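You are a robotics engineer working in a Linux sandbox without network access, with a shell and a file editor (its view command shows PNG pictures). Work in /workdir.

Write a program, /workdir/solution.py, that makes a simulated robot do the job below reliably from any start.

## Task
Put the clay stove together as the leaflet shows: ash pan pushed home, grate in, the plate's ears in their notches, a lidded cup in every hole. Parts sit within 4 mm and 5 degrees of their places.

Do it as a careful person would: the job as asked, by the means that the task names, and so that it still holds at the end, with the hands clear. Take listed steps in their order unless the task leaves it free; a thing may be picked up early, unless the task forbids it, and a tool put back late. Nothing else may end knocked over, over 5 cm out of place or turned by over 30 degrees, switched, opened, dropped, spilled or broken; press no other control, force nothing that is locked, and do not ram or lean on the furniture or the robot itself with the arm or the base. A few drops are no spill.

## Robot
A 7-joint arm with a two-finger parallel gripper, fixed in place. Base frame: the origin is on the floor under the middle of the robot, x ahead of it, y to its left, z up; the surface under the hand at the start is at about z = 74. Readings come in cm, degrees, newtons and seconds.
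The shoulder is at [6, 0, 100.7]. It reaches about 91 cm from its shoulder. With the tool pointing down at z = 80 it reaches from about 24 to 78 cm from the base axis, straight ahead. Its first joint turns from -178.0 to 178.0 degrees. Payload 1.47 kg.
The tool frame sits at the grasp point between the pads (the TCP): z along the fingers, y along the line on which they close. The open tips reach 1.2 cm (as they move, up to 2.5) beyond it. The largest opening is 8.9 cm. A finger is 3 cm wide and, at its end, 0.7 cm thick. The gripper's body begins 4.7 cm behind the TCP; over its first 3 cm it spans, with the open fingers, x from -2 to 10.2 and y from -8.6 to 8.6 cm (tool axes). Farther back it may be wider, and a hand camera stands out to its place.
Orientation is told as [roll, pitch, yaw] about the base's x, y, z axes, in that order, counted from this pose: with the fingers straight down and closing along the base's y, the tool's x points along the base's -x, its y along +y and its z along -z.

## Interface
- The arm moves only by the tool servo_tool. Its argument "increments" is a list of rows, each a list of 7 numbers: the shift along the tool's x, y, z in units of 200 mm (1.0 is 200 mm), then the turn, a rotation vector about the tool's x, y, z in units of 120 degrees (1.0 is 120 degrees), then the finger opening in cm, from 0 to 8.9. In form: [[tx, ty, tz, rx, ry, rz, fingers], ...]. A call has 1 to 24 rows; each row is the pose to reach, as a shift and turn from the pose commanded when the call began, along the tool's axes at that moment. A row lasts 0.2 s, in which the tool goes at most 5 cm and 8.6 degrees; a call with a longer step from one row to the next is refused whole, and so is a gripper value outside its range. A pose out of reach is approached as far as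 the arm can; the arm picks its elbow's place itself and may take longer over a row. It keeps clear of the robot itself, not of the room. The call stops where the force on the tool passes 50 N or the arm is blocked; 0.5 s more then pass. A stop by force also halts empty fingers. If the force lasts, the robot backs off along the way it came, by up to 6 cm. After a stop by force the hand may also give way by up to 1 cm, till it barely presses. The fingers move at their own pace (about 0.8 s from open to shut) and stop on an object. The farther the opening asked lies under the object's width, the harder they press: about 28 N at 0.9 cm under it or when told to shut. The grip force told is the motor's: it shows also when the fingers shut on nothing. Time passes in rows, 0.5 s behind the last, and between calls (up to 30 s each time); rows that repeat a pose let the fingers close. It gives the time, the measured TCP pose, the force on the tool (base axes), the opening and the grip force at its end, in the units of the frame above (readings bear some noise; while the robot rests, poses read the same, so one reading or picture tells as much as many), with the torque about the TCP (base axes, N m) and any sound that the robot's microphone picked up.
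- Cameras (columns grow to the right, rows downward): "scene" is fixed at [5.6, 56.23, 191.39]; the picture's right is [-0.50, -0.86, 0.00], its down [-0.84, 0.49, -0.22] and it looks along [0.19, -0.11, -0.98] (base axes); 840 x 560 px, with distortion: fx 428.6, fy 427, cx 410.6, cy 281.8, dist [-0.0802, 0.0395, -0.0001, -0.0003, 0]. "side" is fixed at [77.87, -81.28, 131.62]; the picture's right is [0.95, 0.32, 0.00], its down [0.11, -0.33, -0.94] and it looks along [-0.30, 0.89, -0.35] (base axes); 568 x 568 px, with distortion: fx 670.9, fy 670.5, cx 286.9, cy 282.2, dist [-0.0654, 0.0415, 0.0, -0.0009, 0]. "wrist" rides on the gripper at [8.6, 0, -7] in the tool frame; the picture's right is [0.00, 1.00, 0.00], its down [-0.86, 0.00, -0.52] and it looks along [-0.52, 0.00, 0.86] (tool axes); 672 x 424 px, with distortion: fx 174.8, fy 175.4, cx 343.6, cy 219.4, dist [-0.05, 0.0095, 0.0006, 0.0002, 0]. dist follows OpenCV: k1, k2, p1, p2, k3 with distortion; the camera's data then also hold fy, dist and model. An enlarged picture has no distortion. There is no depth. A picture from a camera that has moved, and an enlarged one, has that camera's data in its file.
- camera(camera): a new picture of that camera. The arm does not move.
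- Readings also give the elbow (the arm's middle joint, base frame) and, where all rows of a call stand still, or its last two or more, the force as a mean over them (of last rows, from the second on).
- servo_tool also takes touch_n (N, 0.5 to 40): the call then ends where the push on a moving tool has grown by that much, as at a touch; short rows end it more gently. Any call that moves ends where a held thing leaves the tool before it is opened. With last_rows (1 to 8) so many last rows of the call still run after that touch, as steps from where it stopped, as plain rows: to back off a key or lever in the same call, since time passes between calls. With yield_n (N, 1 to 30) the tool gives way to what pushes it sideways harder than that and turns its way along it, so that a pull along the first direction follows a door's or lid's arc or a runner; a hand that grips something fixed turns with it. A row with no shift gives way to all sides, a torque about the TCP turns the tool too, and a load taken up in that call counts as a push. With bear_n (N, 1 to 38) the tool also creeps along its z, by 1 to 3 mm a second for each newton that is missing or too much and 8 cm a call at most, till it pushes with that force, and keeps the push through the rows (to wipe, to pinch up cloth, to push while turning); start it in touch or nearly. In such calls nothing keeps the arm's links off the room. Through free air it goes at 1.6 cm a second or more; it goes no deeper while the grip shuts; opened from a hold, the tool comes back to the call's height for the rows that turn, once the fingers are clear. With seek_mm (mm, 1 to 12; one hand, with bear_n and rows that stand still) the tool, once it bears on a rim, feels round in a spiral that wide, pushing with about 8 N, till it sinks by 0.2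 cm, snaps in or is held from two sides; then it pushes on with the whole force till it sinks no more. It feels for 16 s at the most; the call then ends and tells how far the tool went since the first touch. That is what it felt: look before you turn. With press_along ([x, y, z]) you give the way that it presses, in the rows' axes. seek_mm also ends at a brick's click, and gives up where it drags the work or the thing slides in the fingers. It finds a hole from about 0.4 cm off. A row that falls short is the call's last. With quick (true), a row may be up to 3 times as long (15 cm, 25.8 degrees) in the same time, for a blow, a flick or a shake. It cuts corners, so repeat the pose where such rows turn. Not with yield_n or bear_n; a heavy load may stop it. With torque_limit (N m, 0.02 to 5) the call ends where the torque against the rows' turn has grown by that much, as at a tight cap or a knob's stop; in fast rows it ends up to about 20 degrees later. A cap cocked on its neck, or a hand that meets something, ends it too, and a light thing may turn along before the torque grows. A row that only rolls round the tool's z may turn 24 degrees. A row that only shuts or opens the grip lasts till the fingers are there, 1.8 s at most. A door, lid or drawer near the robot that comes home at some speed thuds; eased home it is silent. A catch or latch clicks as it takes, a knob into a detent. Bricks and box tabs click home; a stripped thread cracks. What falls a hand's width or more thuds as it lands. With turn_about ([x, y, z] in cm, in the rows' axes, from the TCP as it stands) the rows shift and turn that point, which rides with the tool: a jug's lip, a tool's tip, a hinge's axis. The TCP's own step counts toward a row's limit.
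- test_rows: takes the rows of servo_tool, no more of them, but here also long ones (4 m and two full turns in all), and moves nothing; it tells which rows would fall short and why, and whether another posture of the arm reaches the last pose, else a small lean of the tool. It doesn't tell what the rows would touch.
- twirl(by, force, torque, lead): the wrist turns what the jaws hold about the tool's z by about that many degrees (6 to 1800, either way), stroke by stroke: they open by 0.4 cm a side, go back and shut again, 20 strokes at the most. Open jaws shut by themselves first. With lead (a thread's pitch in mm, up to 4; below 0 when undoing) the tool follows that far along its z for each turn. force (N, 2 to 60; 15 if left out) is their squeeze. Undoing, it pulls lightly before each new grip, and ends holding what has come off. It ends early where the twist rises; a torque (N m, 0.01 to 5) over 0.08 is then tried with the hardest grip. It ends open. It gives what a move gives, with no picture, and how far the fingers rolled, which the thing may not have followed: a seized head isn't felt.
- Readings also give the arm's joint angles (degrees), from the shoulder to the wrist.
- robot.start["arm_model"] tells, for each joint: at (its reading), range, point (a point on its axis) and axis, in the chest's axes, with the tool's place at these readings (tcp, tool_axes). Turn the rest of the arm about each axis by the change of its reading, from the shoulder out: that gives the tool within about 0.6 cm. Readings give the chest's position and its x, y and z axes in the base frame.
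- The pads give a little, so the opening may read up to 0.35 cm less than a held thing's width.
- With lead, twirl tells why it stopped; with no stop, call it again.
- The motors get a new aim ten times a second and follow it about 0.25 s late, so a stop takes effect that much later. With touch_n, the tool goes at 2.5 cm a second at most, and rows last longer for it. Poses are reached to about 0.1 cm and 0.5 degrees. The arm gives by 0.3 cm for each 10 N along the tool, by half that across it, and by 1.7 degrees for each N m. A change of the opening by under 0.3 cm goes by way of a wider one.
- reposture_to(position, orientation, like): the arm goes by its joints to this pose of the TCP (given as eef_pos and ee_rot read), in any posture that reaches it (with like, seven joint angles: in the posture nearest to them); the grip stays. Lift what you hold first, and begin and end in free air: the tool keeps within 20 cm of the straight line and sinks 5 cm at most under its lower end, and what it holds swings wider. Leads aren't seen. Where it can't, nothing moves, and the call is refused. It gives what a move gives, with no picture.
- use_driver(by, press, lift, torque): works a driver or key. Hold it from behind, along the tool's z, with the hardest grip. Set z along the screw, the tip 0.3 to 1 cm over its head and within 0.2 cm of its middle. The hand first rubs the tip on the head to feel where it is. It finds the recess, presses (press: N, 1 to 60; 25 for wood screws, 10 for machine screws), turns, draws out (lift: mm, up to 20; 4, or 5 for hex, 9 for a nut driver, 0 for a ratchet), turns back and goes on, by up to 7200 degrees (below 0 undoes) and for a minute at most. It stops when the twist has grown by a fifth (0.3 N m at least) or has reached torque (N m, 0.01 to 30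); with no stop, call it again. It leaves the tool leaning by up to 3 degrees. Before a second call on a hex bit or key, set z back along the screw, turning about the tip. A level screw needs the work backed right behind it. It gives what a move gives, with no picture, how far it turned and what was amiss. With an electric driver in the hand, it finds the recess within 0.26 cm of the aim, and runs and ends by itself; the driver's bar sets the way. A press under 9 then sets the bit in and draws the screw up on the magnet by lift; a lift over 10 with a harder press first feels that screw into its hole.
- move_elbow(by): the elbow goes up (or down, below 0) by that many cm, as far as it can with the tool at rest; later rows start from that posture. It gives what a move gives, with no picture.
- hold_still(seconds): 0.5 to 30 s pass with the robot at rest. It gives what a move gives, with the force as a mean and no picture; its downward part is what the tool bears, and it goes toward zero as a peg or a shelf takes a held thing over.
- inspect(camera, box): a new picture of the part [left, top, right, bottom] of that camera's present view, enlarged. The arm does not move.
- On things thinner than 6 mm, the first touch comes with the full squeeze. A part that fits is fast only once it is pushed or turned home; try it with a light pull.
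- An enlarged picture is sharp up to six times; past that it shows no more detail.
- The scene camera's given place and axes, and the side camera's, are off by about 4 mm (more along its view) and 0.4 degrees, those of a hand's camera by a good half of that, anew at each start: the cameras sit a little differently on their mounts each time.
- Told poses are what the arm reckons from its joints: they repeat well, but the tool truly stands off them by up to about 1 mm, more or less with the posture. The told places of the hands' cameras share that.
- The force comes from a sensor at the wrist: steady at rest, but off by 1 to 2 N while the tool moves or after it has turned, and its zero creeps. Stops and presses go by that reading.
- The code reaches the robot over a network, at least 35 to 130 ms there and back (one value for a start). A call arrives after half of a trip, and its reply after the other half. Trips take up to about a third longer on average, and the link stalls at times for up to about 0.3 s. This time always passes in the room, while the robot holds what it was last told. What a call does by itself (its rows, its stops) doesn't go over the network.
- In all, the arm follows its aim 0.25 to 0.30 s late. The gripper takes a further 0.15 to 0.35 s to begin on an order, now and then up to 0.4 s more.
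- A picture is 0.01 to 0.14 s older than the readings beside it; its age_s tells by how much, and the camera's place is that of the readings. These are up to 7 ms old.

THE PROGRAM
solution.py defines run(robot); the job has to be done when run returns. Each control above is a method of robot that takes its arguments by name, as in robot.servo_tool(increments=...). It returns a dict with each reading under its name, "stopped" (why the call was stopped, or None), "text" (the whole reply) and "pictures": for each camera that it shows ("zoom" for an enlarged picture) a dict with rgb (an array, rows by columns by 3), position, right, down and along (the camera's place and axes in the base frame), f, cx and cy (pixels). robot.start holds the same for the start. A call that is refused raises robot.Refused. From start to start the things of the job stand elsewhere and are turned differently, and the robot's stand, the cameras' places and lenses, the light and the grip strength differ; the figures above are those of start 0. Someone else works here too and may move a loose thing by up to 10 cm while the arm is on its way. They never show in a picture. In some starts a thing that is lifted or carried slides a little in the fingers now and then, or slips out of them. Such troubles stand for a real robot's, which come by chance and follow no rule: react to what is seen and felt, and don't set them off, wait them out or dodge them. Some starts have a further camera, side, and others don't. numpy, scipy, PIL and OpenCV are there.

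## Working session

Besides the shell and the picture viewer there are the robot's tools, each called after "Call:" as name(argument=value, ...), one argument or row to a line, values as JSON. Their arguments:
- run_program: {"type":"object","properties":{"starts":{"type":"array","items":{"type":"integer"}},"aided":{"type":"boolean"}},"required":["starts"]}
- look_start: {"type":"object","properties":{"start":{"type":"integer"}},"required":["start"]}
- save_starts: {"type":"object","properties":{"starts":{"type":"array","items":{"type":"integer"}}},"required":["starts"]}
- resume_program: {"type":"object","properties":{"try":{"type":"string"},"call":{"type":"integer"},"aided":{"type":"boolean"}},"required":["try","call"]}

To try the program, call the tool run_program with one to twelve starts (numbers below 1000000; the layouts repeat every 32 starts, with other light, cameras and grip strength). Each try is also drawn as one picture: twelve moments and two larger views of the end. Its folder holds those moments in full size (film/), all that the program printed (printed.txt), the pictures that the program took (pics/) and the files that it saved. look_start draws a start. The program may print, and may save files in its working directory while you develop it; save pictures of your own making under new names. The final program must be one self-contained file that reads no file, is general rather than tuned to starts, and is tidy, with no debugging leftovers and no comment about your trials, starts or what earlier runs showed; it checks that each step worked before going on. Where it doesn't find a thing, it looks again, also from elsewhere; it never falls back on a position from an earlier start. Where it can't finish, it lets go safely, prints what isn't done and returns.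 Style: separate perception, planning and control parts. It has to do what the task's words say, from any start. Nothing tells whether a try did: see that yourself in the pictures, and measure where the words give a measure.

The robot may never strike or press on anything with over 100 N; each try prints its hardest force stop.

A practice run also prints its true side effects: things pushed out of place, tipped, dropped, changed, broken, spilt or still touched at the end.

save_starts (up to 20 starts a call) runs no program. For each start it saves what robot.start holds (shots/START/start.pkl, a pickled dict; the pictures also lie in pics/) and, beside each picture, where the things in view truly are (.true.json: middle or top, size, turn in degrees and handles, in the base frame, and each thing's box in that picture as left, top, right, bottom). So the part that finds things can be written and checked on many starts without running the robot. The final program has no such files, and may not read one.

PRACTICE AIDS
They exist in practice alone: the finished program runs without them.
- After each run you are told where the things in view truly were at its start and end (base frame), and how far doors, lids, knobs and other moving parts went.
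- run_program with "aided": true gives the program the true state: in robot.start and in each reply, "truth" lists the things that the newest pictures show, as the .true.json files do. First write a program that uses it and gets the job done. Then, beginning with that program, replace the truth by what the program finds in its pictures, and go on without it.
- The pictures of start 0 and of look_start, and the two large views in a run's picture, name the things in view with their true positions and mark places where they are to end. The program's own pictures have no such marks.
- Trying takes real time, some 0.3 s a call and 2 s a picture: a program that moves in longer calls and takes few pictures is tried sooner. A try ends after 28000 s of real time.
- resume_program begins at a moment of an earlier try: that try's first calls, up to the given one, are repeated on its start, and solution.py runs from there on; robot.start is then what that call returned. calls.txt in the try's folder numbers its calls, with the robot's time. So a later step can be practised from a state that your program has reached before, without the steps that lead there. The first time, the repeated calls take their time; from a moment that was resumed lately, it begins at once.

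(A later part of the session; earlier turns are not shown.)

```bash
cd /workdir; mkdir -p dev view; cat > dev/montage.py <<'E'
import sys,cv2,numpy as np
def montage(files,out,cols=3,w=None):
    ims=[cv2.imread(f) if isinstance(f,str) else f for f in files]
    w=w or ims[0].shape[1]
    ims=[cv2.resize(i,(w,int(i.shape[0]*w/i.shape[1])),interpolation=cv2.INTER_AREA if w<i.shape[1] else cv2.INTER_CUBIC) for i in ims]
    h=max(i.shape[0] for i in ims)
    rows=(len(ims)+cols-1)//cols
    M=np.zeros((rows*h,cols*w,3),np.uint8)
    for k,i in enumerate(ims):
        r,c=divmod(k,cols); M[r*h:r*h+i.shape[0],c*w:(c+1)*w]=i
    cv2.imwrite(out,M)
if __name__=='__main__':
    montage(sys.argv[4:],sys.argv[1],int(sys.argv[2]),int(sys.argv[3]))
E
python3 dev/montage.py view/m.jpg 3 660 shots/{1,2,3,5,8,9,11,19,24}/pics/000_scene.png;python3 dev/montage.py view/s.jpg 3 568 shots/{1,2,3,5,8,9}/pics/000_side.png
```

```text
(no output)
```

View /workdir/view/m.jpg

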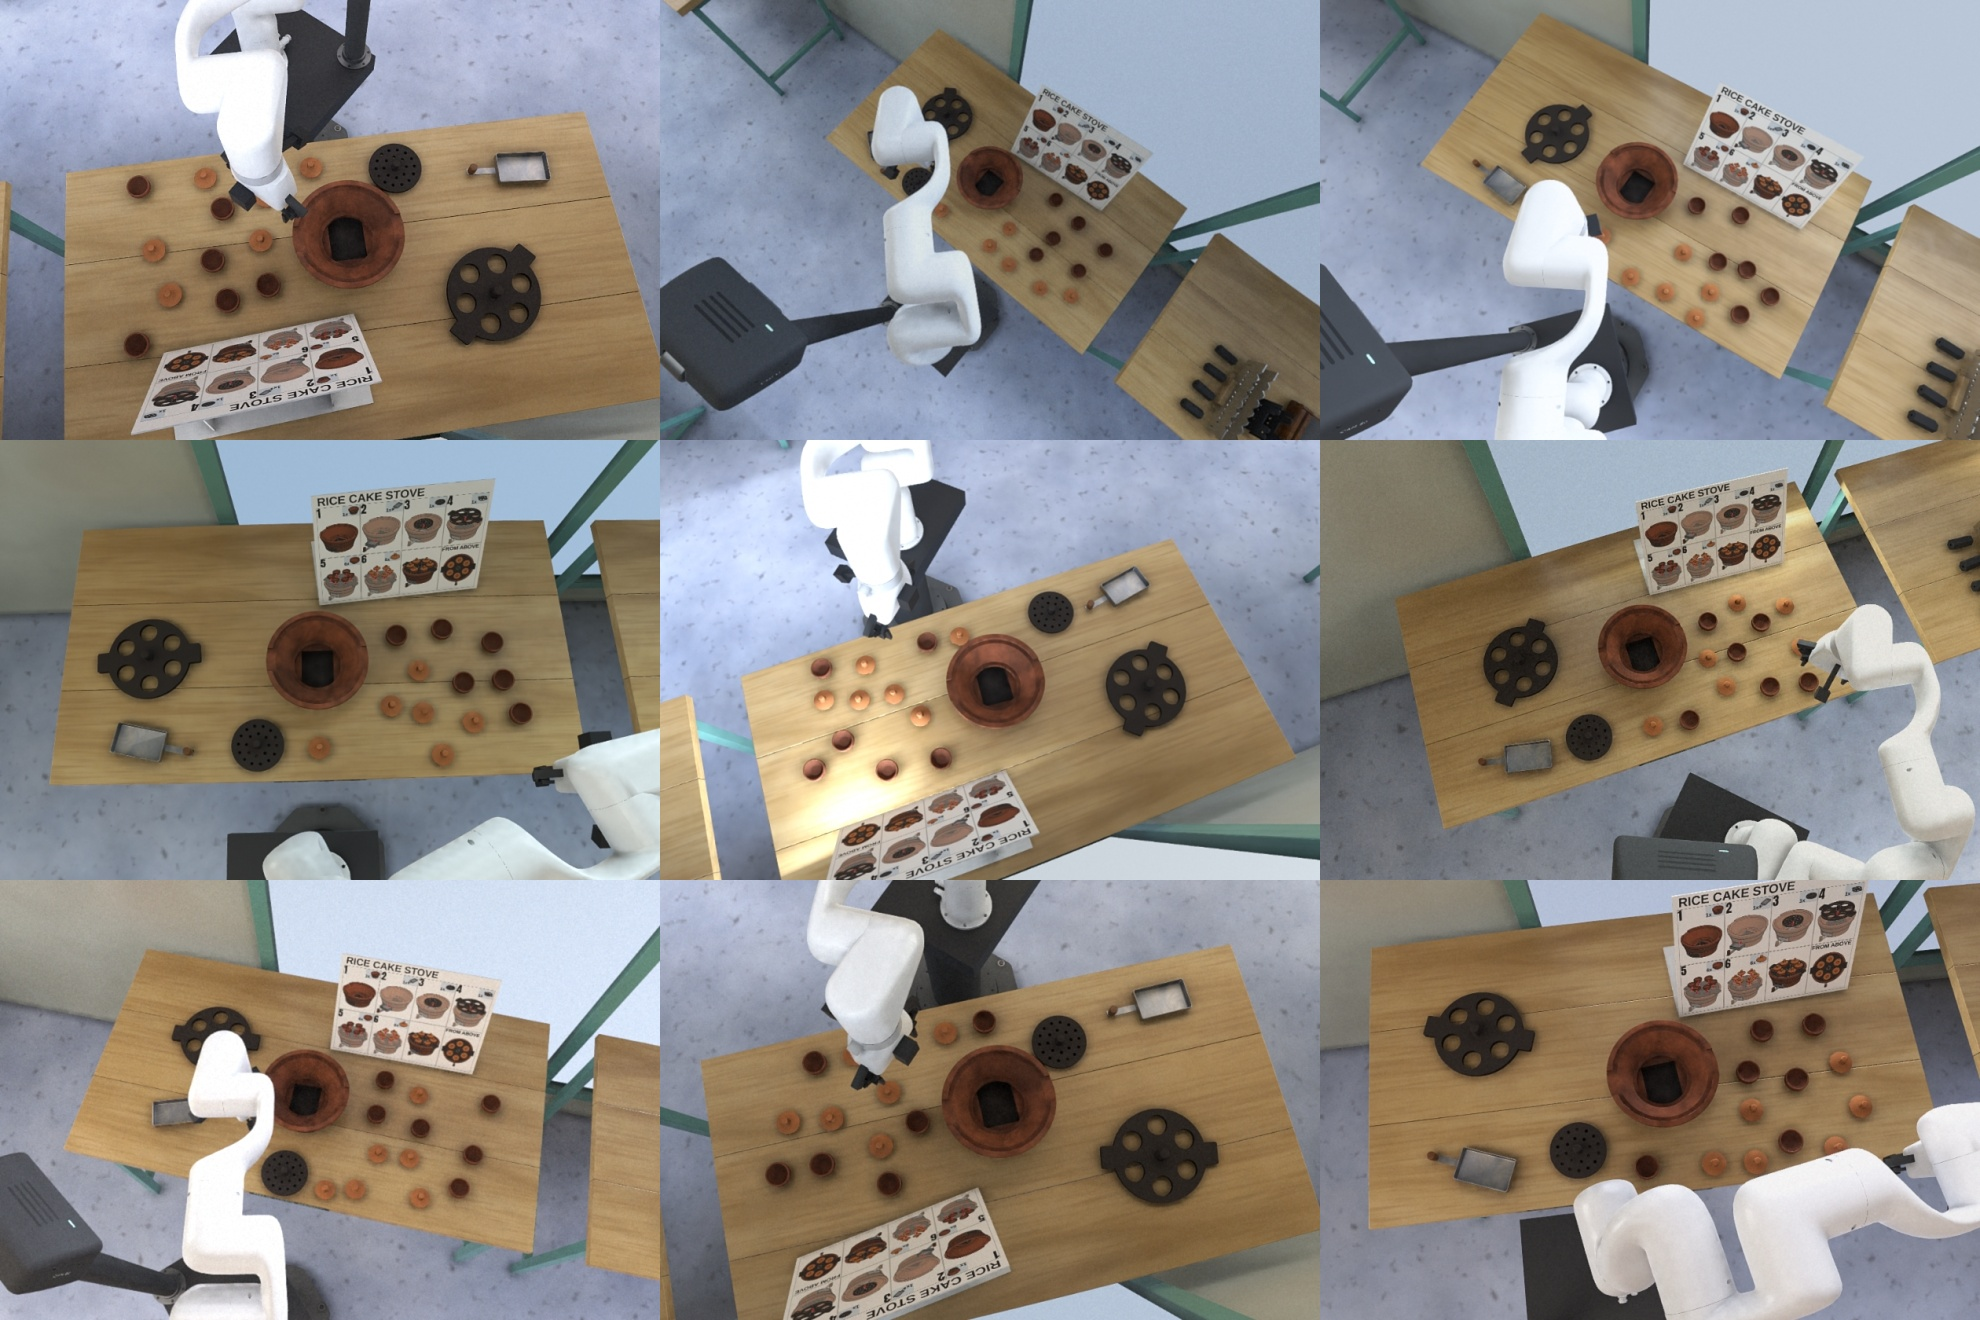

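View /workdir/view/s.jpg

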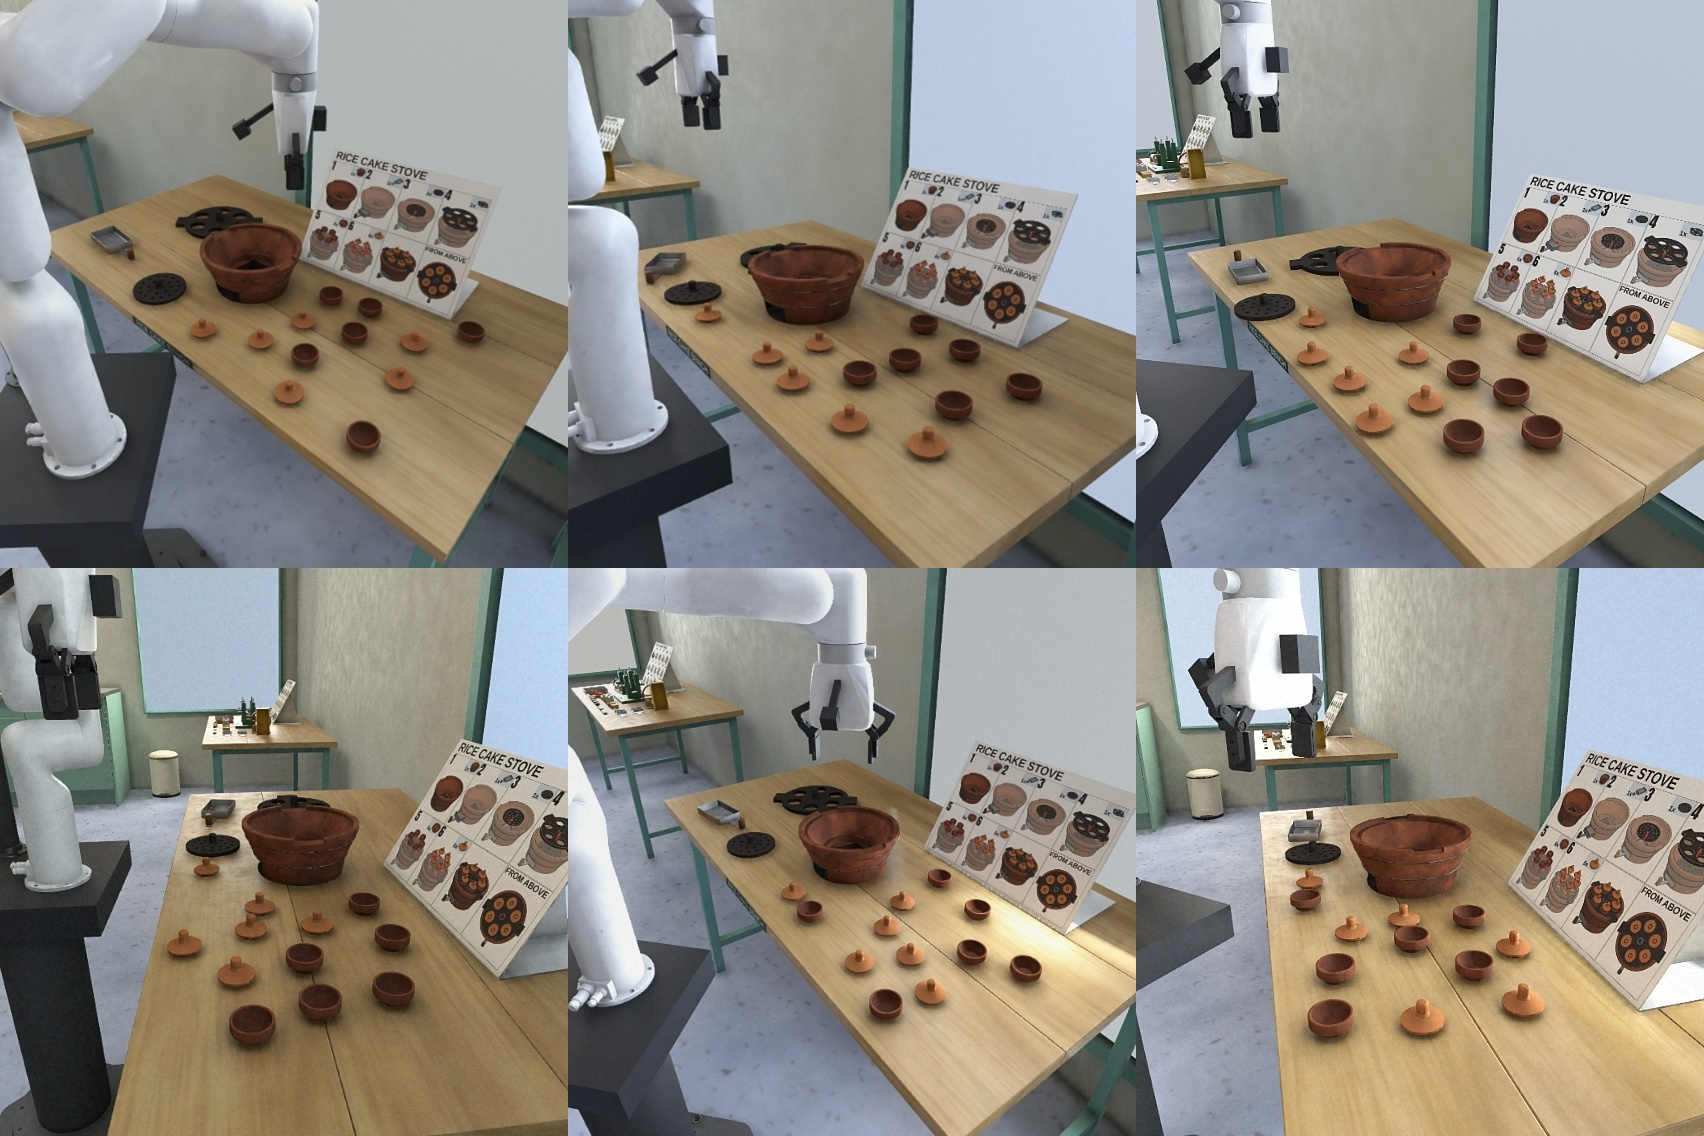

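```bash
cd /workdir; cat > solution.py <<'E'
import numpy as np, json
def run(robot):
    print(robot.start.keys()); print(robot.start['truth'])
    print([a for a in dir(robot)])
    r=robot.inspect(camera='scene',box=[390,45,640,215]); print(r['text']); print({k:(v if k!='rgb' else v.shape) for k,v in r['pictures']['zoom'].items()}, r.keys())
    robot.inspect(camera='scene',box=[395,60,520,145])
    robot.inspect(camera='scene',box=[510,55,635,140])
    robot.inspect(camera='scene',box=[395,130,520,215])
    robot.inspect(camera='scene',box=[505,120,630,205])
    robot.inspect(camera='scene',box=[330,210,480,360])
    robot.inspect(camera='scene',box=[115,210,265,350])
    robot.inspect(camera='scene',box=[130,345,260,425])
    robot.inspect(camera='scene',box=[285,345,430,430])
    robot.inspect(camera='side',box=[235,215,365,325])
    robot.inspect(camera='side',box=[170,220,260,315])
    robot.inspect(camera='side',box=[205,380,305,490])
    r=robot.servo_tool(increments=[[0,0,0,0,0,0,8.9]]); print(r['text'], r.keys(), r['pictures'].keys())
    r=robot.test_rows(increments=[[0,0,0,0,0,0,8.9],[-3,0,0,0,0,0,8.9]]); print(r)
E
```

```text
(no output)
```

Call:
run_program(
  starts=[5],
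  aided=true,
)

```text
start 5: the program ran to its end; ended at 2 s after 14 calls; force stops 0; side effects: none; picture: runs/003_start5/film.png
truly, at the start (base frame, cm): clay stove middle [55.0, 0.0, 79.3], turned -90.0 degrees; ash pan middle [37.0, 39.7, 75.6], turned -12.0 degrees; fire grate middle [36.7, 14.7, 75.7], turned -94.0 degrees; mould plate middle [59.2, 42.6, 76.2], turned -85.0 degrees; clay cake cup middle [63.4, -20.2, 75.2], turned -62.0 degrees; clay cup lid middle [45.4, -17.8, 75.7], turned -18.0 degrees; clay cake cup middle [64.9, -31.8, 75.2], turned 3.0 degrees; clay cup lid middle [43.5, -25.5, 75.7], turned -90.0 degrees; clay cake cup middle [61.0, -44.5, 75.2], turned -53.0 degrees; clay cup lid middle [54.3, -25.3, 75.7], turned -101.0 degrees; clay cake cup middle [42.5, -49.3, 75.2], turned -13.0 degrees; clay cup lid middle [33.2, -29.4, 75.7], turned -63.0 degrees; clay cake cup middle [51.1, -46.0, 75.2], turned -175.0 degrees; clay cup lid middle [35.6, 0.1, 75.7], turned -76.0 degrees; clay cake cup middle [50.6, -35.9, 75.2], turned -4.0 degrees; clay cup lid middle [40.9, -37.6, 75.7], turned -96.0 degrees
truly, at the end (base frame, cm): clay stove middle [55.0, 0.0, 79.3], turned -90.0 degrees; ash pan middle [37.0, 39.7, 75.6], turned -12.0 degrees; fire grate middle [36.7, 14.7, 75.7], turned -94.0 degrees; mould plate middle [59.2, 42.6, 76.2], turned -85.0 degrees; clay cake cup middle [63.4, -20.2, 75.2], turned -62.0 degrees; clay cup lid middle [45.4, -17.8, 75.7], turned -18.0 degrees; clay cake cup middle [64.9, -31.8, 75.2], turned 3.0 degrees; clay cup lid middle [43.5, -25.5, 75.7], turned -90.0 degrees; clay cake cup middle [61.0, -44.5, 75.2], turned -53.0 degrees; clay cup lid middle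 [54.3, -25.3, 75.7], turned -101.0 degrees; clay cake cup middle [42.5, -49.3, 75.2], turned -13.0 degrees; clay cup lid middle [33.2, -29.4, 75.7], turned -63.0 degrees; clay cake cup middle [51.1, -46.0, 75.2], turned -175.0 degrees; clay cup lid middle [35.6, 0.1, 75.7], turned -76.0 degrees; clay cake cup middle [50.6, -35.9, 75.2], turned -4.0 degrees; clay cup lid middle [40.9, -37.6, 75.7], turned -96.0 degrees
ys([])
{'stopped': None, 'text': 'would fall short: row 2 (row 2: the arm is stretched; short by 32.6 cm and 0.0 degrees; no clear posture reaches the last pose from here)', 'would fall short': 'row 2 (row 2: the arm is stretched; short by 32.6 cm and 0.0 degrees; no clear posture reaches the last pose from here)', 'truth': [{'name': 'clay stove', 'centre': [55.0, 0.0, 79.3], 'size': [23.8, 23.8, 10.6], 'yaw': -90.0, 'tilt': 0, 'foot_top_z': [74.0, 84.6]}, {'name': 'ash pan', 'centre': [37.0, 39.7, 75.6], 'size': [7.4, 19.4, 3.2], 'yaw': -12.0, 'tilt': 0, 'foot_top_z': [74.0, 77.2]}, {'name': 'fire grate', 'centre': [36.7, 14.7, 75.7], 'size': [12.6, 12.6, 3.4], 'yaw': -94.0, 'tilt': 0, 'foot_top_z': [74.0, 77.4]}, {'name': 'mould plate', 'centre': [59.2, 42.6, 76.2], 'size': [26.2, 21.0, 4.4], 'yaw': -85.0, 'tilt': 0, 'foot_top_z': [74.0, 78.4]}, {'name': 'clay cake cup', 'centre': [63.4, -20.2, 75.2], 'size': [5.4, 5.4, 2.4], 'yaw': -62.0, 'tilt': 0, 'foot_top_z': [74.0, 76.4]}, {'name': 'clay cup lid', 'centre': [45.4, -17.8, 75.7], 'size': [5.3, 5.3, 3.4], 'yaw': -18.0, 'tilt': 0, 'foot_top_z': [74.0, 77.3]}, {'name': 'clay cake cup', 'centre': [64.9, -31.8, 75.2], 'size': [5.4, 5.4, 2.4], 'yaw': 3.0, 'tilt': 0, 'foot_top_z': [74.0, 76.4]}, {'name': 'clay cup lid', 'centre': [43.5, -25.5, 75.7], 'size': [5.3, 5.3, 3.4], 'yaw': -90.0, 'tilt': 0, 'foot_top_z':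 [74.0, 77.3]}, {'name': 'clay cake cup', 'centre': [61.0, -44.5, 75.2], 'size': [5.4, 5.4, 2.4], 'yaw': -53.0, 'tilt': 0, 'foot_top_z': [74.0, 76.4]}, {'name': 'clay cup lid', 'centre': [54.3, -25.3, 75.7], 'size': [5.3, 5.3, 3.4], 'yaw': -101.0, 'tilt': 0, 'foot_top_z': [74.0, 77.3]}, {'name': 'clay cake cup', 'centre': [42.5, -49.3, 75.2], 'size': [5.4, 5.4, 2.4], 'yaw': -13.0, 'tilt': 0, 'foot_top_z': [74.0, 76.4]}, {'name': 'clay cup lid', 'centre': [33.2, -29.4, 75.7], 'size': [5.3, 5.3, 3.4], 'yaw': -63.0, 'tilt': 0, 'foot_top_z': [74.0, 77.3]}, {'name': 'clay cake cup', 'centre': [51.1, -46.0, 75.2], 'size': [5.4, 5.4, 2.4], 'yaw': -175.0, 'tilt': 0, 'foot_top_z': [74.0, 76.4]}, {'name': 'clay cup lid', 'centre': [35.6, 0.1, 75.7], 'size': [5.3, 5.3, 3.4], 'yaw': -76.0, 'tilt': 0, 'foot_top_z': [74.0, 77.3]}, {'name': 'clay cake cup', 'centre': [50.6, -35.9, 75.2], 'size': [5.4, 5.4, 2.4], 'yaw': -4.0, 'tilt': 0, 'foot_top_z': [74.0, 76.4]}, {'name': 'clay cup lid', 'centre': [40.9, -37.6, 75.7], 'size': [5.3, 5.3, 3.4], 'yaw': -96.0, 'tilt': 0, 'foot_top_z': [74.0, 77.3]}], 'pictures': {}}
```

```bash
cd /workdir; ls -R runs/003_start5; cut -c1-900 runs/003_start5/printed.txt | grep -v "clay"; cat runs/003_start5/calls.txt; python3 dev/montage.py view/m.jpg 2 800 runs/003_start5/pics/00[2345]*zoom.png;  python3 dev/montage.py view/s.jpg 4 480 runs/003_start5/pics/0{06,07,08,09,10,11,12}*zoom.png
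```

```text
runs/003_start5:
calls.txt
film
film.png
pics
printed.txt
solution.py

runs/003_start5/film:
00_0s.png
01_0s.png
02_0s.png
03_0s.png
04_0s.png
05_0s.png
06_2s.png
07_2s.png
08_2s.png
09_2s.png
10_2s.png
11_2s.png

runs/003_start5/pics:
000_scene.json
000_scene.png
000_side.json
000_side.png
000_wrist.json
000_wrist.png
001_zoom.json
001_zoom.png
002_zoom.json
002_zoom.png
003_zoom.json
003_zoom.png
004_zoom.json
004_zoom.png
005_zoom.json
005_zoom.png
006_zoom.json
006_zoom.png
007_zoom.json
007_zoom.png
008_zoom.json
008_zoom.png
009_zoom.json
009_zoom.png
010_zoom.json
010_zoom.png
011_zoom.json
011_zoom.png
012_zoom.json
012_zoom.png
dict_keys(['stopped', 'text', 'time_s', 'eef_pos', 'ee_rot', 'force', 'torque', 'grip_width', 'finger_force', 'joint angles', 'elbow', 'chest position', 'chest axes', 'truth', 'pictures', 'arm_model'])
['Refused', '__class__', '__delattr__', '__dict__', '__dir__', '__doc__', '__eq__', '__firstlineno__', '__format__', '__ge__', '__getattr__', '__getattribute__', '__getstate__', '__gt__', '__hash__', '__init__', '__init_subclass__', '__le__', '__lt__', '__module__', '__ne__', '__new__', '__reduce__', '__reduce_ex__', '__repr__', '__setattr__', '__sizeof__', '__static_attributes__', '__str__', '__subclasshook__', '__weakref__', '_answer', '_n', 'start']
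3.22 times; it has an f, cx and cy of its own
{'position': array([ 20.94,  -0.32, 192.75]), 'right': array([-0.017 , -0.9999,  0.    ]), 'down': array([-0.957 ,  0.0163, -0.2896]), 'along': array([ 0.2895, -0.0049, -0.9572]), 'f': 2023.6, 'cx': 76.7, 'cy': 780.3, 'age_s': 0.023, 'rgb': (564, 840, 3)} dict_keys(['stopped', 'text', '3.22 times; it has an f, cx and cy of its own', 'truth', 'pictures'])
time_s: 1.5
eef_pos: [25.2, -40.81, 111.57]
ee_rot: [0.0, 0.0, 0.0]
force: [-0.1, 0.0, 0.0]
mean force: [0.07, 0.0, 0.11]
torque: [-0.01, 0.01, 0.01]
grip_width: 8.89
finger_force: 0.1
joint angles: [-64.4, -4.6, -0.3, 97.6, 0.0, 87.0, 115.2]
elbow: [7.2, -2.6, 130.31]
joints allow a turn about the tool's z of: [60.0, -290.0]
chest position: [-0.01, -0.01, 100.7]
chest axes: [[1.0, 0.0, 0.0], [0.0, 1.0, 0.0], [0.0, 0.0, 1.0]] dict_keys(['stopped', 'text', 'time_s', 'eef_pos', 'ee_rot', 'force', 'mean force', 'torque', 'grip_width', 'finger_force', 'joint angles', 'elbow', "joints allow a turn about the tool's z of", 'chest position', 'chest axes', 'truth', 'pictures']) dict_keys([])
1 0.1 s inspect
2 0.1 s inspect
3 0.2 s inspect
4 0.3 s inspect
5 0.3 s inspect
6 0.4 s inspect
7 0.4 s inspect
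8 0.5 s inspect
9 0.6 s inspect
10 0.6 s inspect
11 0.7 s inspect
12 0.7 s inspect
13 1.5 s servo_tool
14 1.5 s test_rows
```

View /workdir/view/m.jpg

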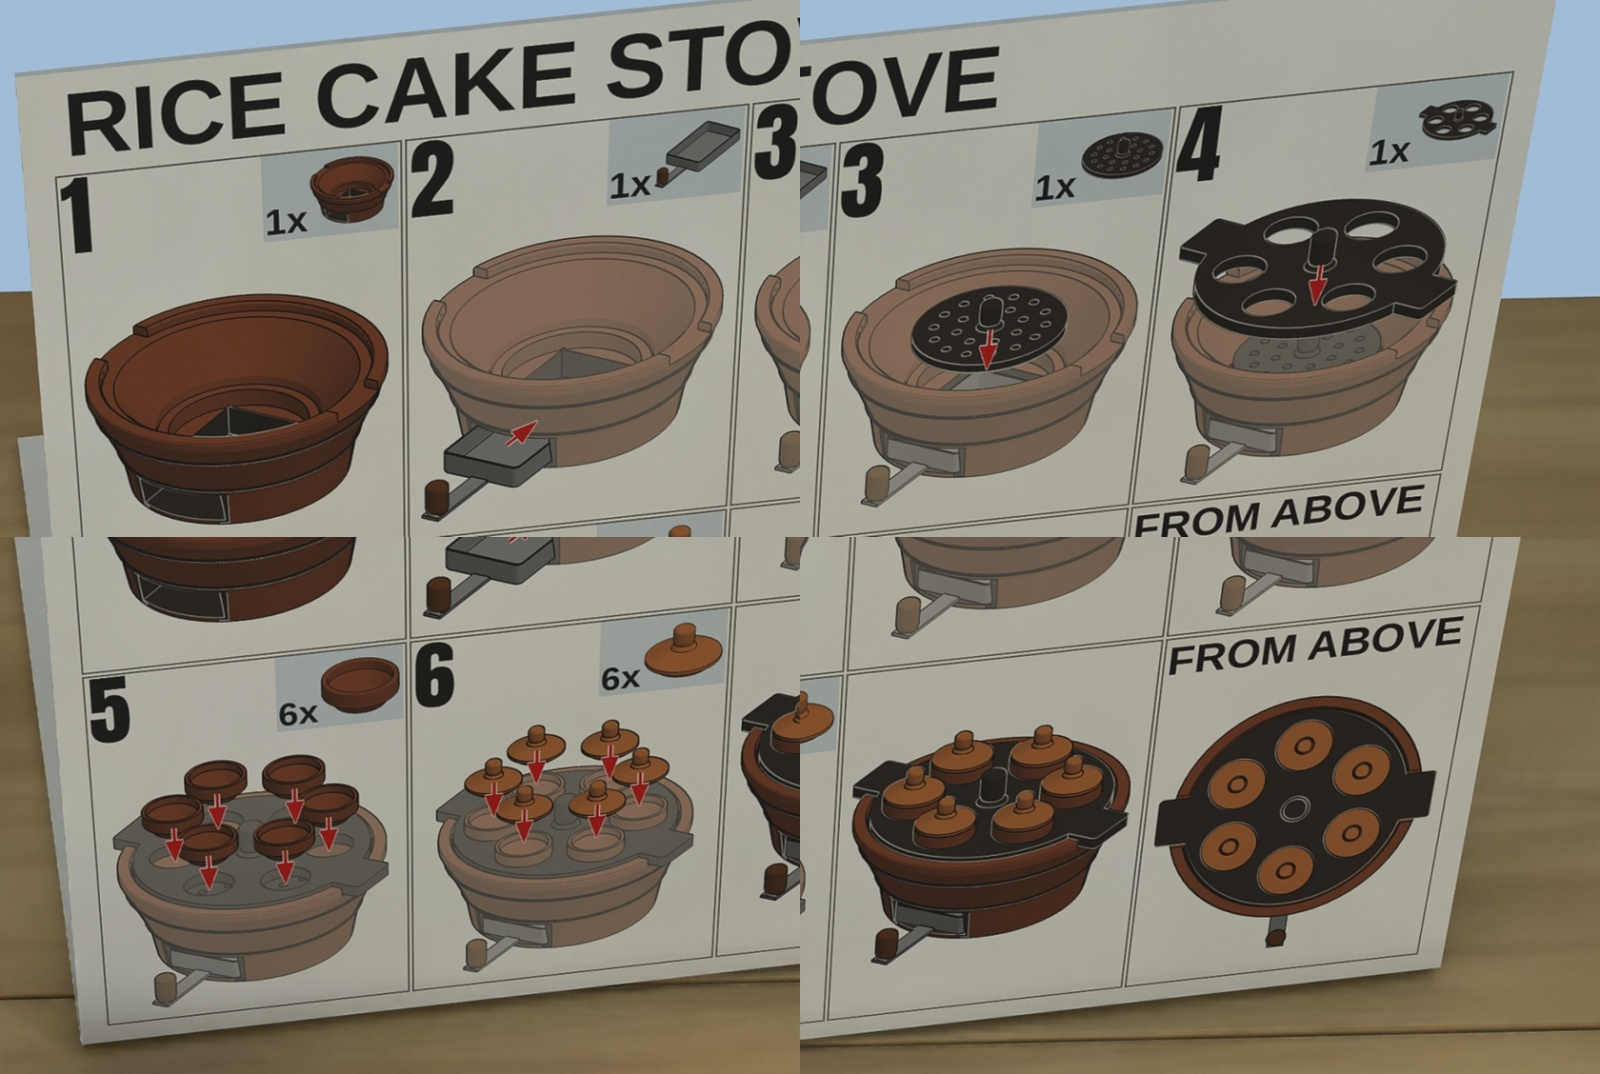

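View /workdir/view/s.jpg

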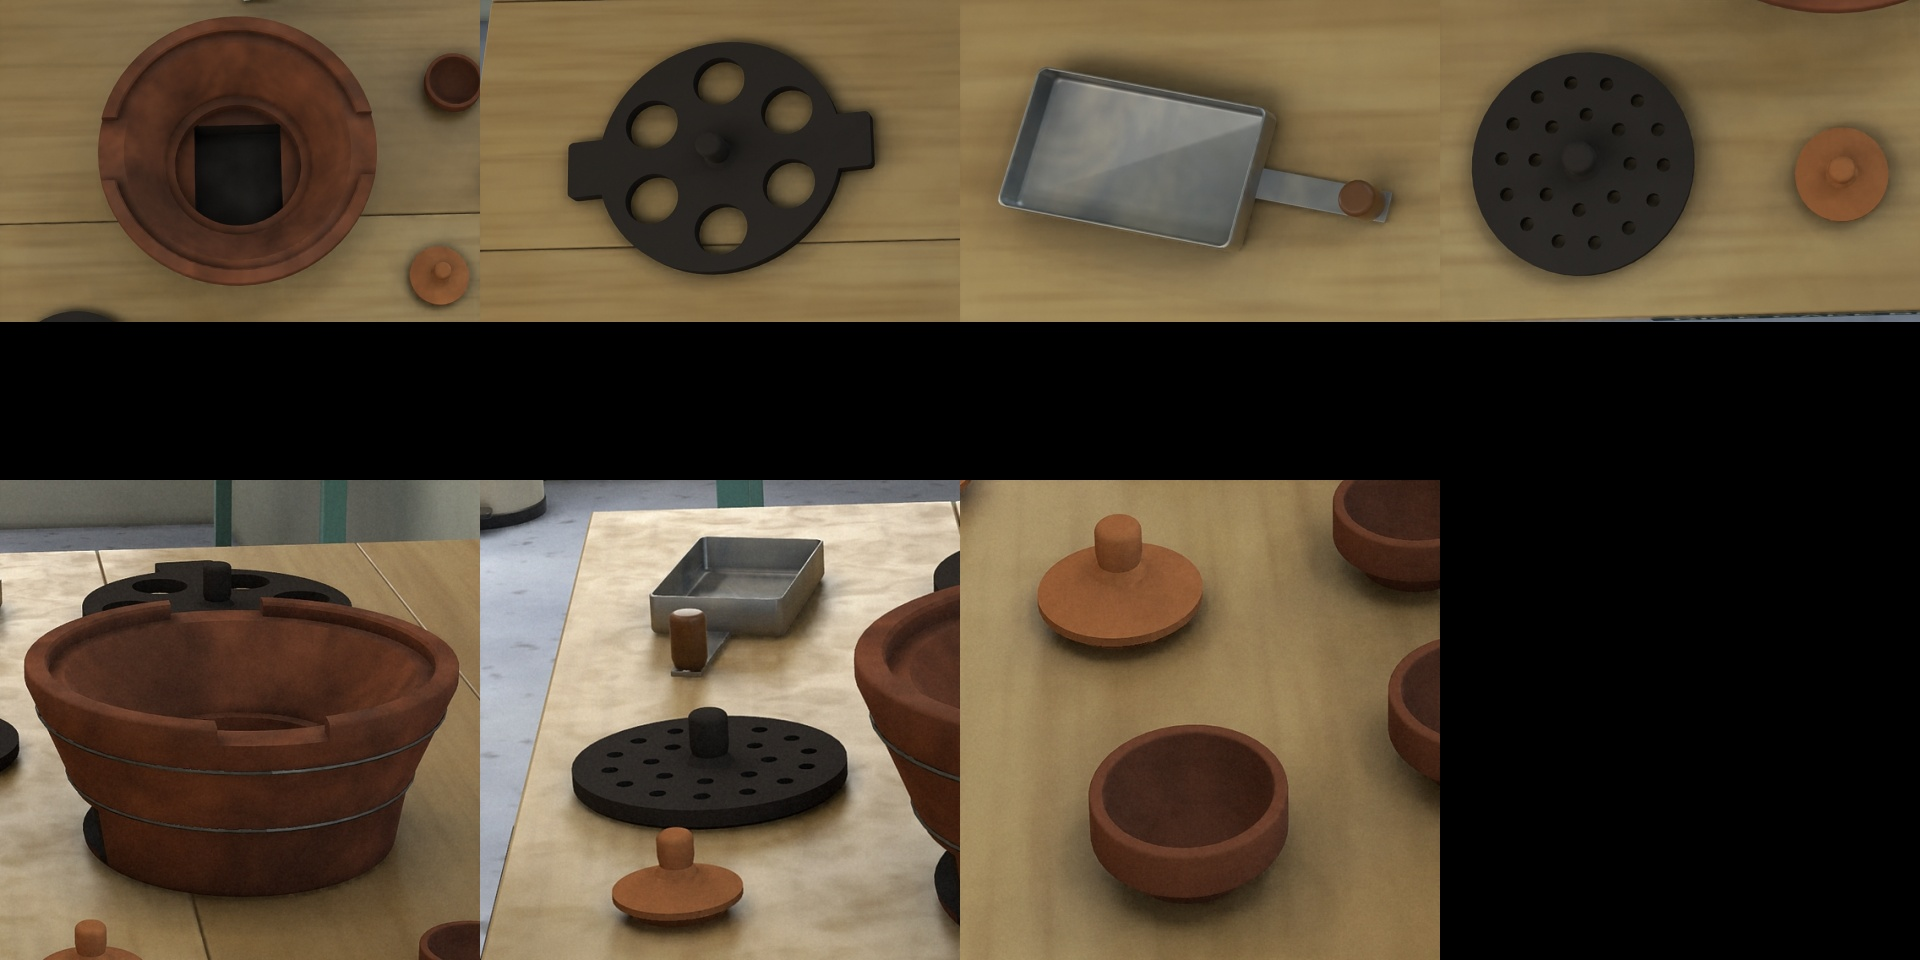

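```bash
cd /workdir; python3 -c "import matplotlib; print(matplotlib.__version__)"; cat > dev/layouts.py <<'E'
import json,numpy as np,cv2,pickle
S=7
im=np.full((80*S,130*S,3),255,np.uint8)
col={'clay stove':(0,0,200),'ash pan':(200,0,0),'fire grate':(0,150,0),'mould plate':(0,0,0),'clay cake cup':(50,50,130),'clay cup lid':(0,140,255)}
for i in range(32):
    t=json.load(open(f'shots/{i}/pics/000_scene.true.json'))['things']
    st=t[0]; c=np.array(st['centre'][:2]); a=np.radians(st['yaw']); R=np.array([[np.cos(a),np.sin(a)],[-np.sin(a),np.cos(a)]])
    px=lambda p:(int((p[0]+65)*S),int((25-p[1])*S))
    sh=R@(np.array([6,0])-c); cv2.circle(im,px(sh),3,(200,0,200),-1)
    blk=[];rr={}
    for o in t:
        p=R@(np.array(o['centre'][:2])-c)
        r=np.hypot(o['centre'][0]-6,o['centre'][1])
        if o['name']=='ash pan':
            b=np.radians(o['yaw']); k=np.array(o['centre'][:2])+8.6*np.array([np.sin(b),-np.cos(b)]); r=np.hypot(k[0]-6,k[1])
            cv2.line(im,px(p),px(R@(k-c)),col[o['name']])
        rr.setdefault(o['name'],[]).append(r)
        cv2.circle(im,px(p),3,col[o['name']],-1)
        if o is not st and p[1]<0 and abs(p[0])<o['size'][0]/2+6: blk.append((o['name'][-5:],p.round(1).tolist()))
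    print(i,'shoulder',sh.round(0),'knob0 r',round(np.hypot(sh[0],sh[1]+28),1),{k[-5:]:(round(min(v)),round(max(v))) if len(v)>1 else round(v[0]) for k,v in rr.items()},blk)
cv2.imwrite('view/l.png',im)
E
python3 dev/layouts.py
```

```text
0 shoulder [ 14. -51.] knob0 r 26.9 {'stove': 53, 'h pan': 56, 'grate': 45, 'plate': 71, 'e cup': (43, 65), 'p lid': (32, 71)} [('p lid', [-0.4, -18.2])]
1 shoulder [ 14. -51.] knob0 r 26.9 {'stove': 53, 'h pan': 59, 'grate': 44, 'plate': 80, 'e cup': (41, 76), 'p lid': (32, 63)} [('p lid', [5.8, -19.9])]
2 shoulder [ 20. -44.] knob0 r 25.6 {'stove': 48, 'h pan': 60, 'grate': 50, 'plate': 77, 'e cup': (36, 60), 'p lid': (26, 43)} [('p lid', [-7.5, -19.3])]
3 shoulder [ 21. -56.] knob0 r 34.9 {'stove': 60, 'h pan': 77, 'grate': 46, 'plate': 79, 'e cup': (47, 67), 'p lid': (33, 47)} [('p lid', [-0.7, -18.2])]
4 shoulder [ 14. -51.] knob0 r 26.9 {'stove': 53, 'h pan': 73, 'grate': 49, 'plate': 76, 'e cup': (39, 62), 'p lid': (30, 56)} [('p lid', [-4.5, -19.4])]
5 shoulder [ -0. -49.] knob0 r 21.0 {'stove': 49, 'h pan': 43, 'grate': 34, 'plate': 68, 'e cup': (57, 71), 'p lid': (30, 55)} [('p lid', [-0.1, -19.4])]
6 shoulder [ 20. -56.] knob0 r 34.4 {'stove': 60, 'h pan': 79, 'grate': 49, 'plate': 82, 'e cup': (47, 72), 'p lid': (34, 59)} [('grate', [-11.5, -18.7]), ('p lid', [1.9, -17.7])]
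7 shoulder [  9. -61.] knob0 r 34.0 {'stove': 61, 'h pan': 79, 'grate': 48, 'plate': 82, 'e cup': (39, 75), 'p lid': (42, 57)} [('p lid', [7.5, -19.1]), ('p lid', [-7.1, -20.7])]
8 shoulder [ 15. -54.] knob0 r 30.2 {'stove': 56, 'h pan': 59, 'grate': 51, 'plate': 83, 'e cup': (37, 72), 'p lid': (38, 57)} [('p lid', [5.5, -17.1])]
9 shoulder [ 10. -57.] knob0 r 30.9 {'stove': 58, 'h pan': 73, 'grate': 51, 'plate': 80, 'e cup': (36, 62), 'p lid': (40, 68)} [('e cup', [6.2, -21.6]), ('p lid', [-3.7, -19.8])]
10 shoulder [ 10. -44.] knob0 r 18.9 {'stove': 45, 'h pan': 52, 'grate': 38, 'plate': 62, 'e cup': (27, 66), 'p lid': (26, 59)} [('e cup', [1.0, -18.3])]
11 shoulder [  0. -57.] knob0 r 28.7 {'stove': 57, 'h pan': 56, 'grate': 36, 'plate': 78, 'e cup': (60, 84), 'p lid': (35, 72)} [('grate', [-1.3, -21.0])]
12 shoulder [ 14. -56.] knob0 r 31.5 {'stove': 58, 'h pan': 82, 'grate': 58, 'plate': 79, 'e cup': (36, 65), 'p lid': (38, 69)} [('p lid', [-8.1, -19.8])]
13 shoulder [ -7. -55.] knob0 r 28.0 {'stove': 56, 'h pan': 72, 'grate': 52, 'plate': 77, 'e cup': (56, 77), 'p lid': (34, 67)} [('p lid', [-4.8, -19.1])]
14 shoulder [  9. -57.] knob0 r 29.9 {'stove': 57, 'h pan': 60, 'grate': 47, 'plate': 80, 'e cup': (51, 71), 'p lid': (35, 54)} [('p lid', [-0.3, -19.8])]
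15 shoulder [ 14. -56.] knob0 r 31.2 {'stove': 58, 'h pan': 55, 'grate': 48, 'plate': 80, 'e cup': (45, 68), 'p lid': (35, 72)} [('p lid', [-2.6, -20.0])]
16 shoulder [ 15. -44.] knob0 r 21.9 {'stove': 46, 'h pan': 65, 'grate': 46, 'plate': 79, 'e cup': (41, 67), 'p lid': (24, 45)} [('p lid', [-3.0, -20.1])]
17 shoulder [ 10. -52.] knob0 r 25.8 {'stove': 53, 'h pan': 55, 'grate': 50, 'plate': 75, 'e cup': (51, 71), 'p lid': (29, 62)} [('p lid', [3.5, -19.8])]
18 shoulder [ 15. -56.] knob0 r 31.8 {'stove': 58, 'h pan': 58, 'grate': 43, 'plate': 81, 'e cup': (38, 73), 'p lid': (37, 54)} [('grate', [-8.7, -20.1]), ('p lid', [5.7, -19.8])]
19 shoulder [ -4. -51.] knob0 r 23.2 {'stove': 51, 'h pan': 44, 'grate': 41, 'plate': 75, 'e cup': (31, 77), 'p lid': (33, 67)} [('e cup', [-1.6, -20.3]), ('p lid', [7.6, -19.9])]
20 shoulder [ 20. -49.] knob0 r 29.0 {'stove': 53, 'h pan': 61, 'grate': 53, 'plate': 82, 'e cup': (30, 60), 'p lid': (27, 59)} []
21 shoulder [ -0. -49.] knob0 r 21.0 {'stove': 49, 'h pan': 45, 'grate': 36, 'plate': 65, 'e cup': (50, 72), 'p lid': (29, 50)} [('p lid', [-4.2, -18.2]), ('p lid', [6.4, -20.4])]
22 shoulder [ 21. -44.] knob0 r 26.3 {'stove': 49, 'h pan': 60, 'grate': 42, 'plate': 76, 'e cup': (27, 60), 'p lid': (24, 35)} [('p lid', [1.6, -19.7])]
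23 shoulder [ 15. -49.] knob0 r 26.0 {'stove': 51, 'h pan': 55, 'grate': 60, 'plate': 82, 'e cup': (29, 61), 'p lid': (29, 67)} []
24 shoulder [-17. -35.] knob0 r 18.0 {'stove': 39, 'h pan': 47, 'grate': 25, 'plate': 61, 'e cup': (19, 69), 'p lid': (28, 66)} [('e cup', [-7.6, -17.7]), ('p lid', [7.1, -20.3])]
25 shoulder [ 16. -45.] knob0 r 23.1 {'stove': 47, 'h pan': 56, 'grate': 45, 'plate': 76, 'e cup': (43, 57), 'p lid': (30, 61)} [('p lid', [1.9, -18.4])]
26 shoulder [-14. -48.] knob0 r 24.0 {'stove': 50, 'h pan': 57, 'grate': 34, 'plate': 64, 'e cup': (54, 78), 'p lid': (35, 70)} [('p lid', [5.9, -19.1])]
27 shoulder [  4. -51.] knob0 r 22.9 {'stove': 51, 'h pan': 48, 'grate': 33, 'plate': 76, 'e cup': (33, 66), 'p lid': (30, 76)} [('grate', [-9.6, -20.0]), ('p lid', [2.3, -20.4])]
28 shoulder [  6. -45.] knob0 r 17.6 {'stove': 45, 'h pan': 40, 'grate': 33, 'plate': 64, 'e cup': (41, 64), 'p lid': (23, 55)} [('p lid', [4.7, -21.7])]
29 shoulder [ 10. -44.] knob0 r 18.9 {'stove': 45, 'h pan': 61, 'grate': 36, 'plate': 63, 'e cup': (31, 68), 'p lid': (26, 53)} [('p lid', [6.9, -17.1])]
30 shoulder [ 10. -54.] knob0 r 27.9 {'stove': 55, 'h pan': 62, 'grate': 55, 'plate': 82, 'e cup': (35, 65), 'p lid': (31, 50)} [('p lid', [-7.8, -18.3])]
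31 shoulder [ 20. -44.] knob0 r 25.6 {'stove': 48, 'h pan': 60, 'grate': 48, 'plate': 69, 'e cup': (26, 61), 'p lid': (26, 55)} [('p lid', [-6.4, -19.7])]Traceback (most recent call last):
  File "<string>", line 1, in <module>
    import matplotlib; print(matplotlib.__version__)
    ^^^^^^^^^^^^^^^^^
ModuleNotFoundError: No module named 'matplotlib'
```

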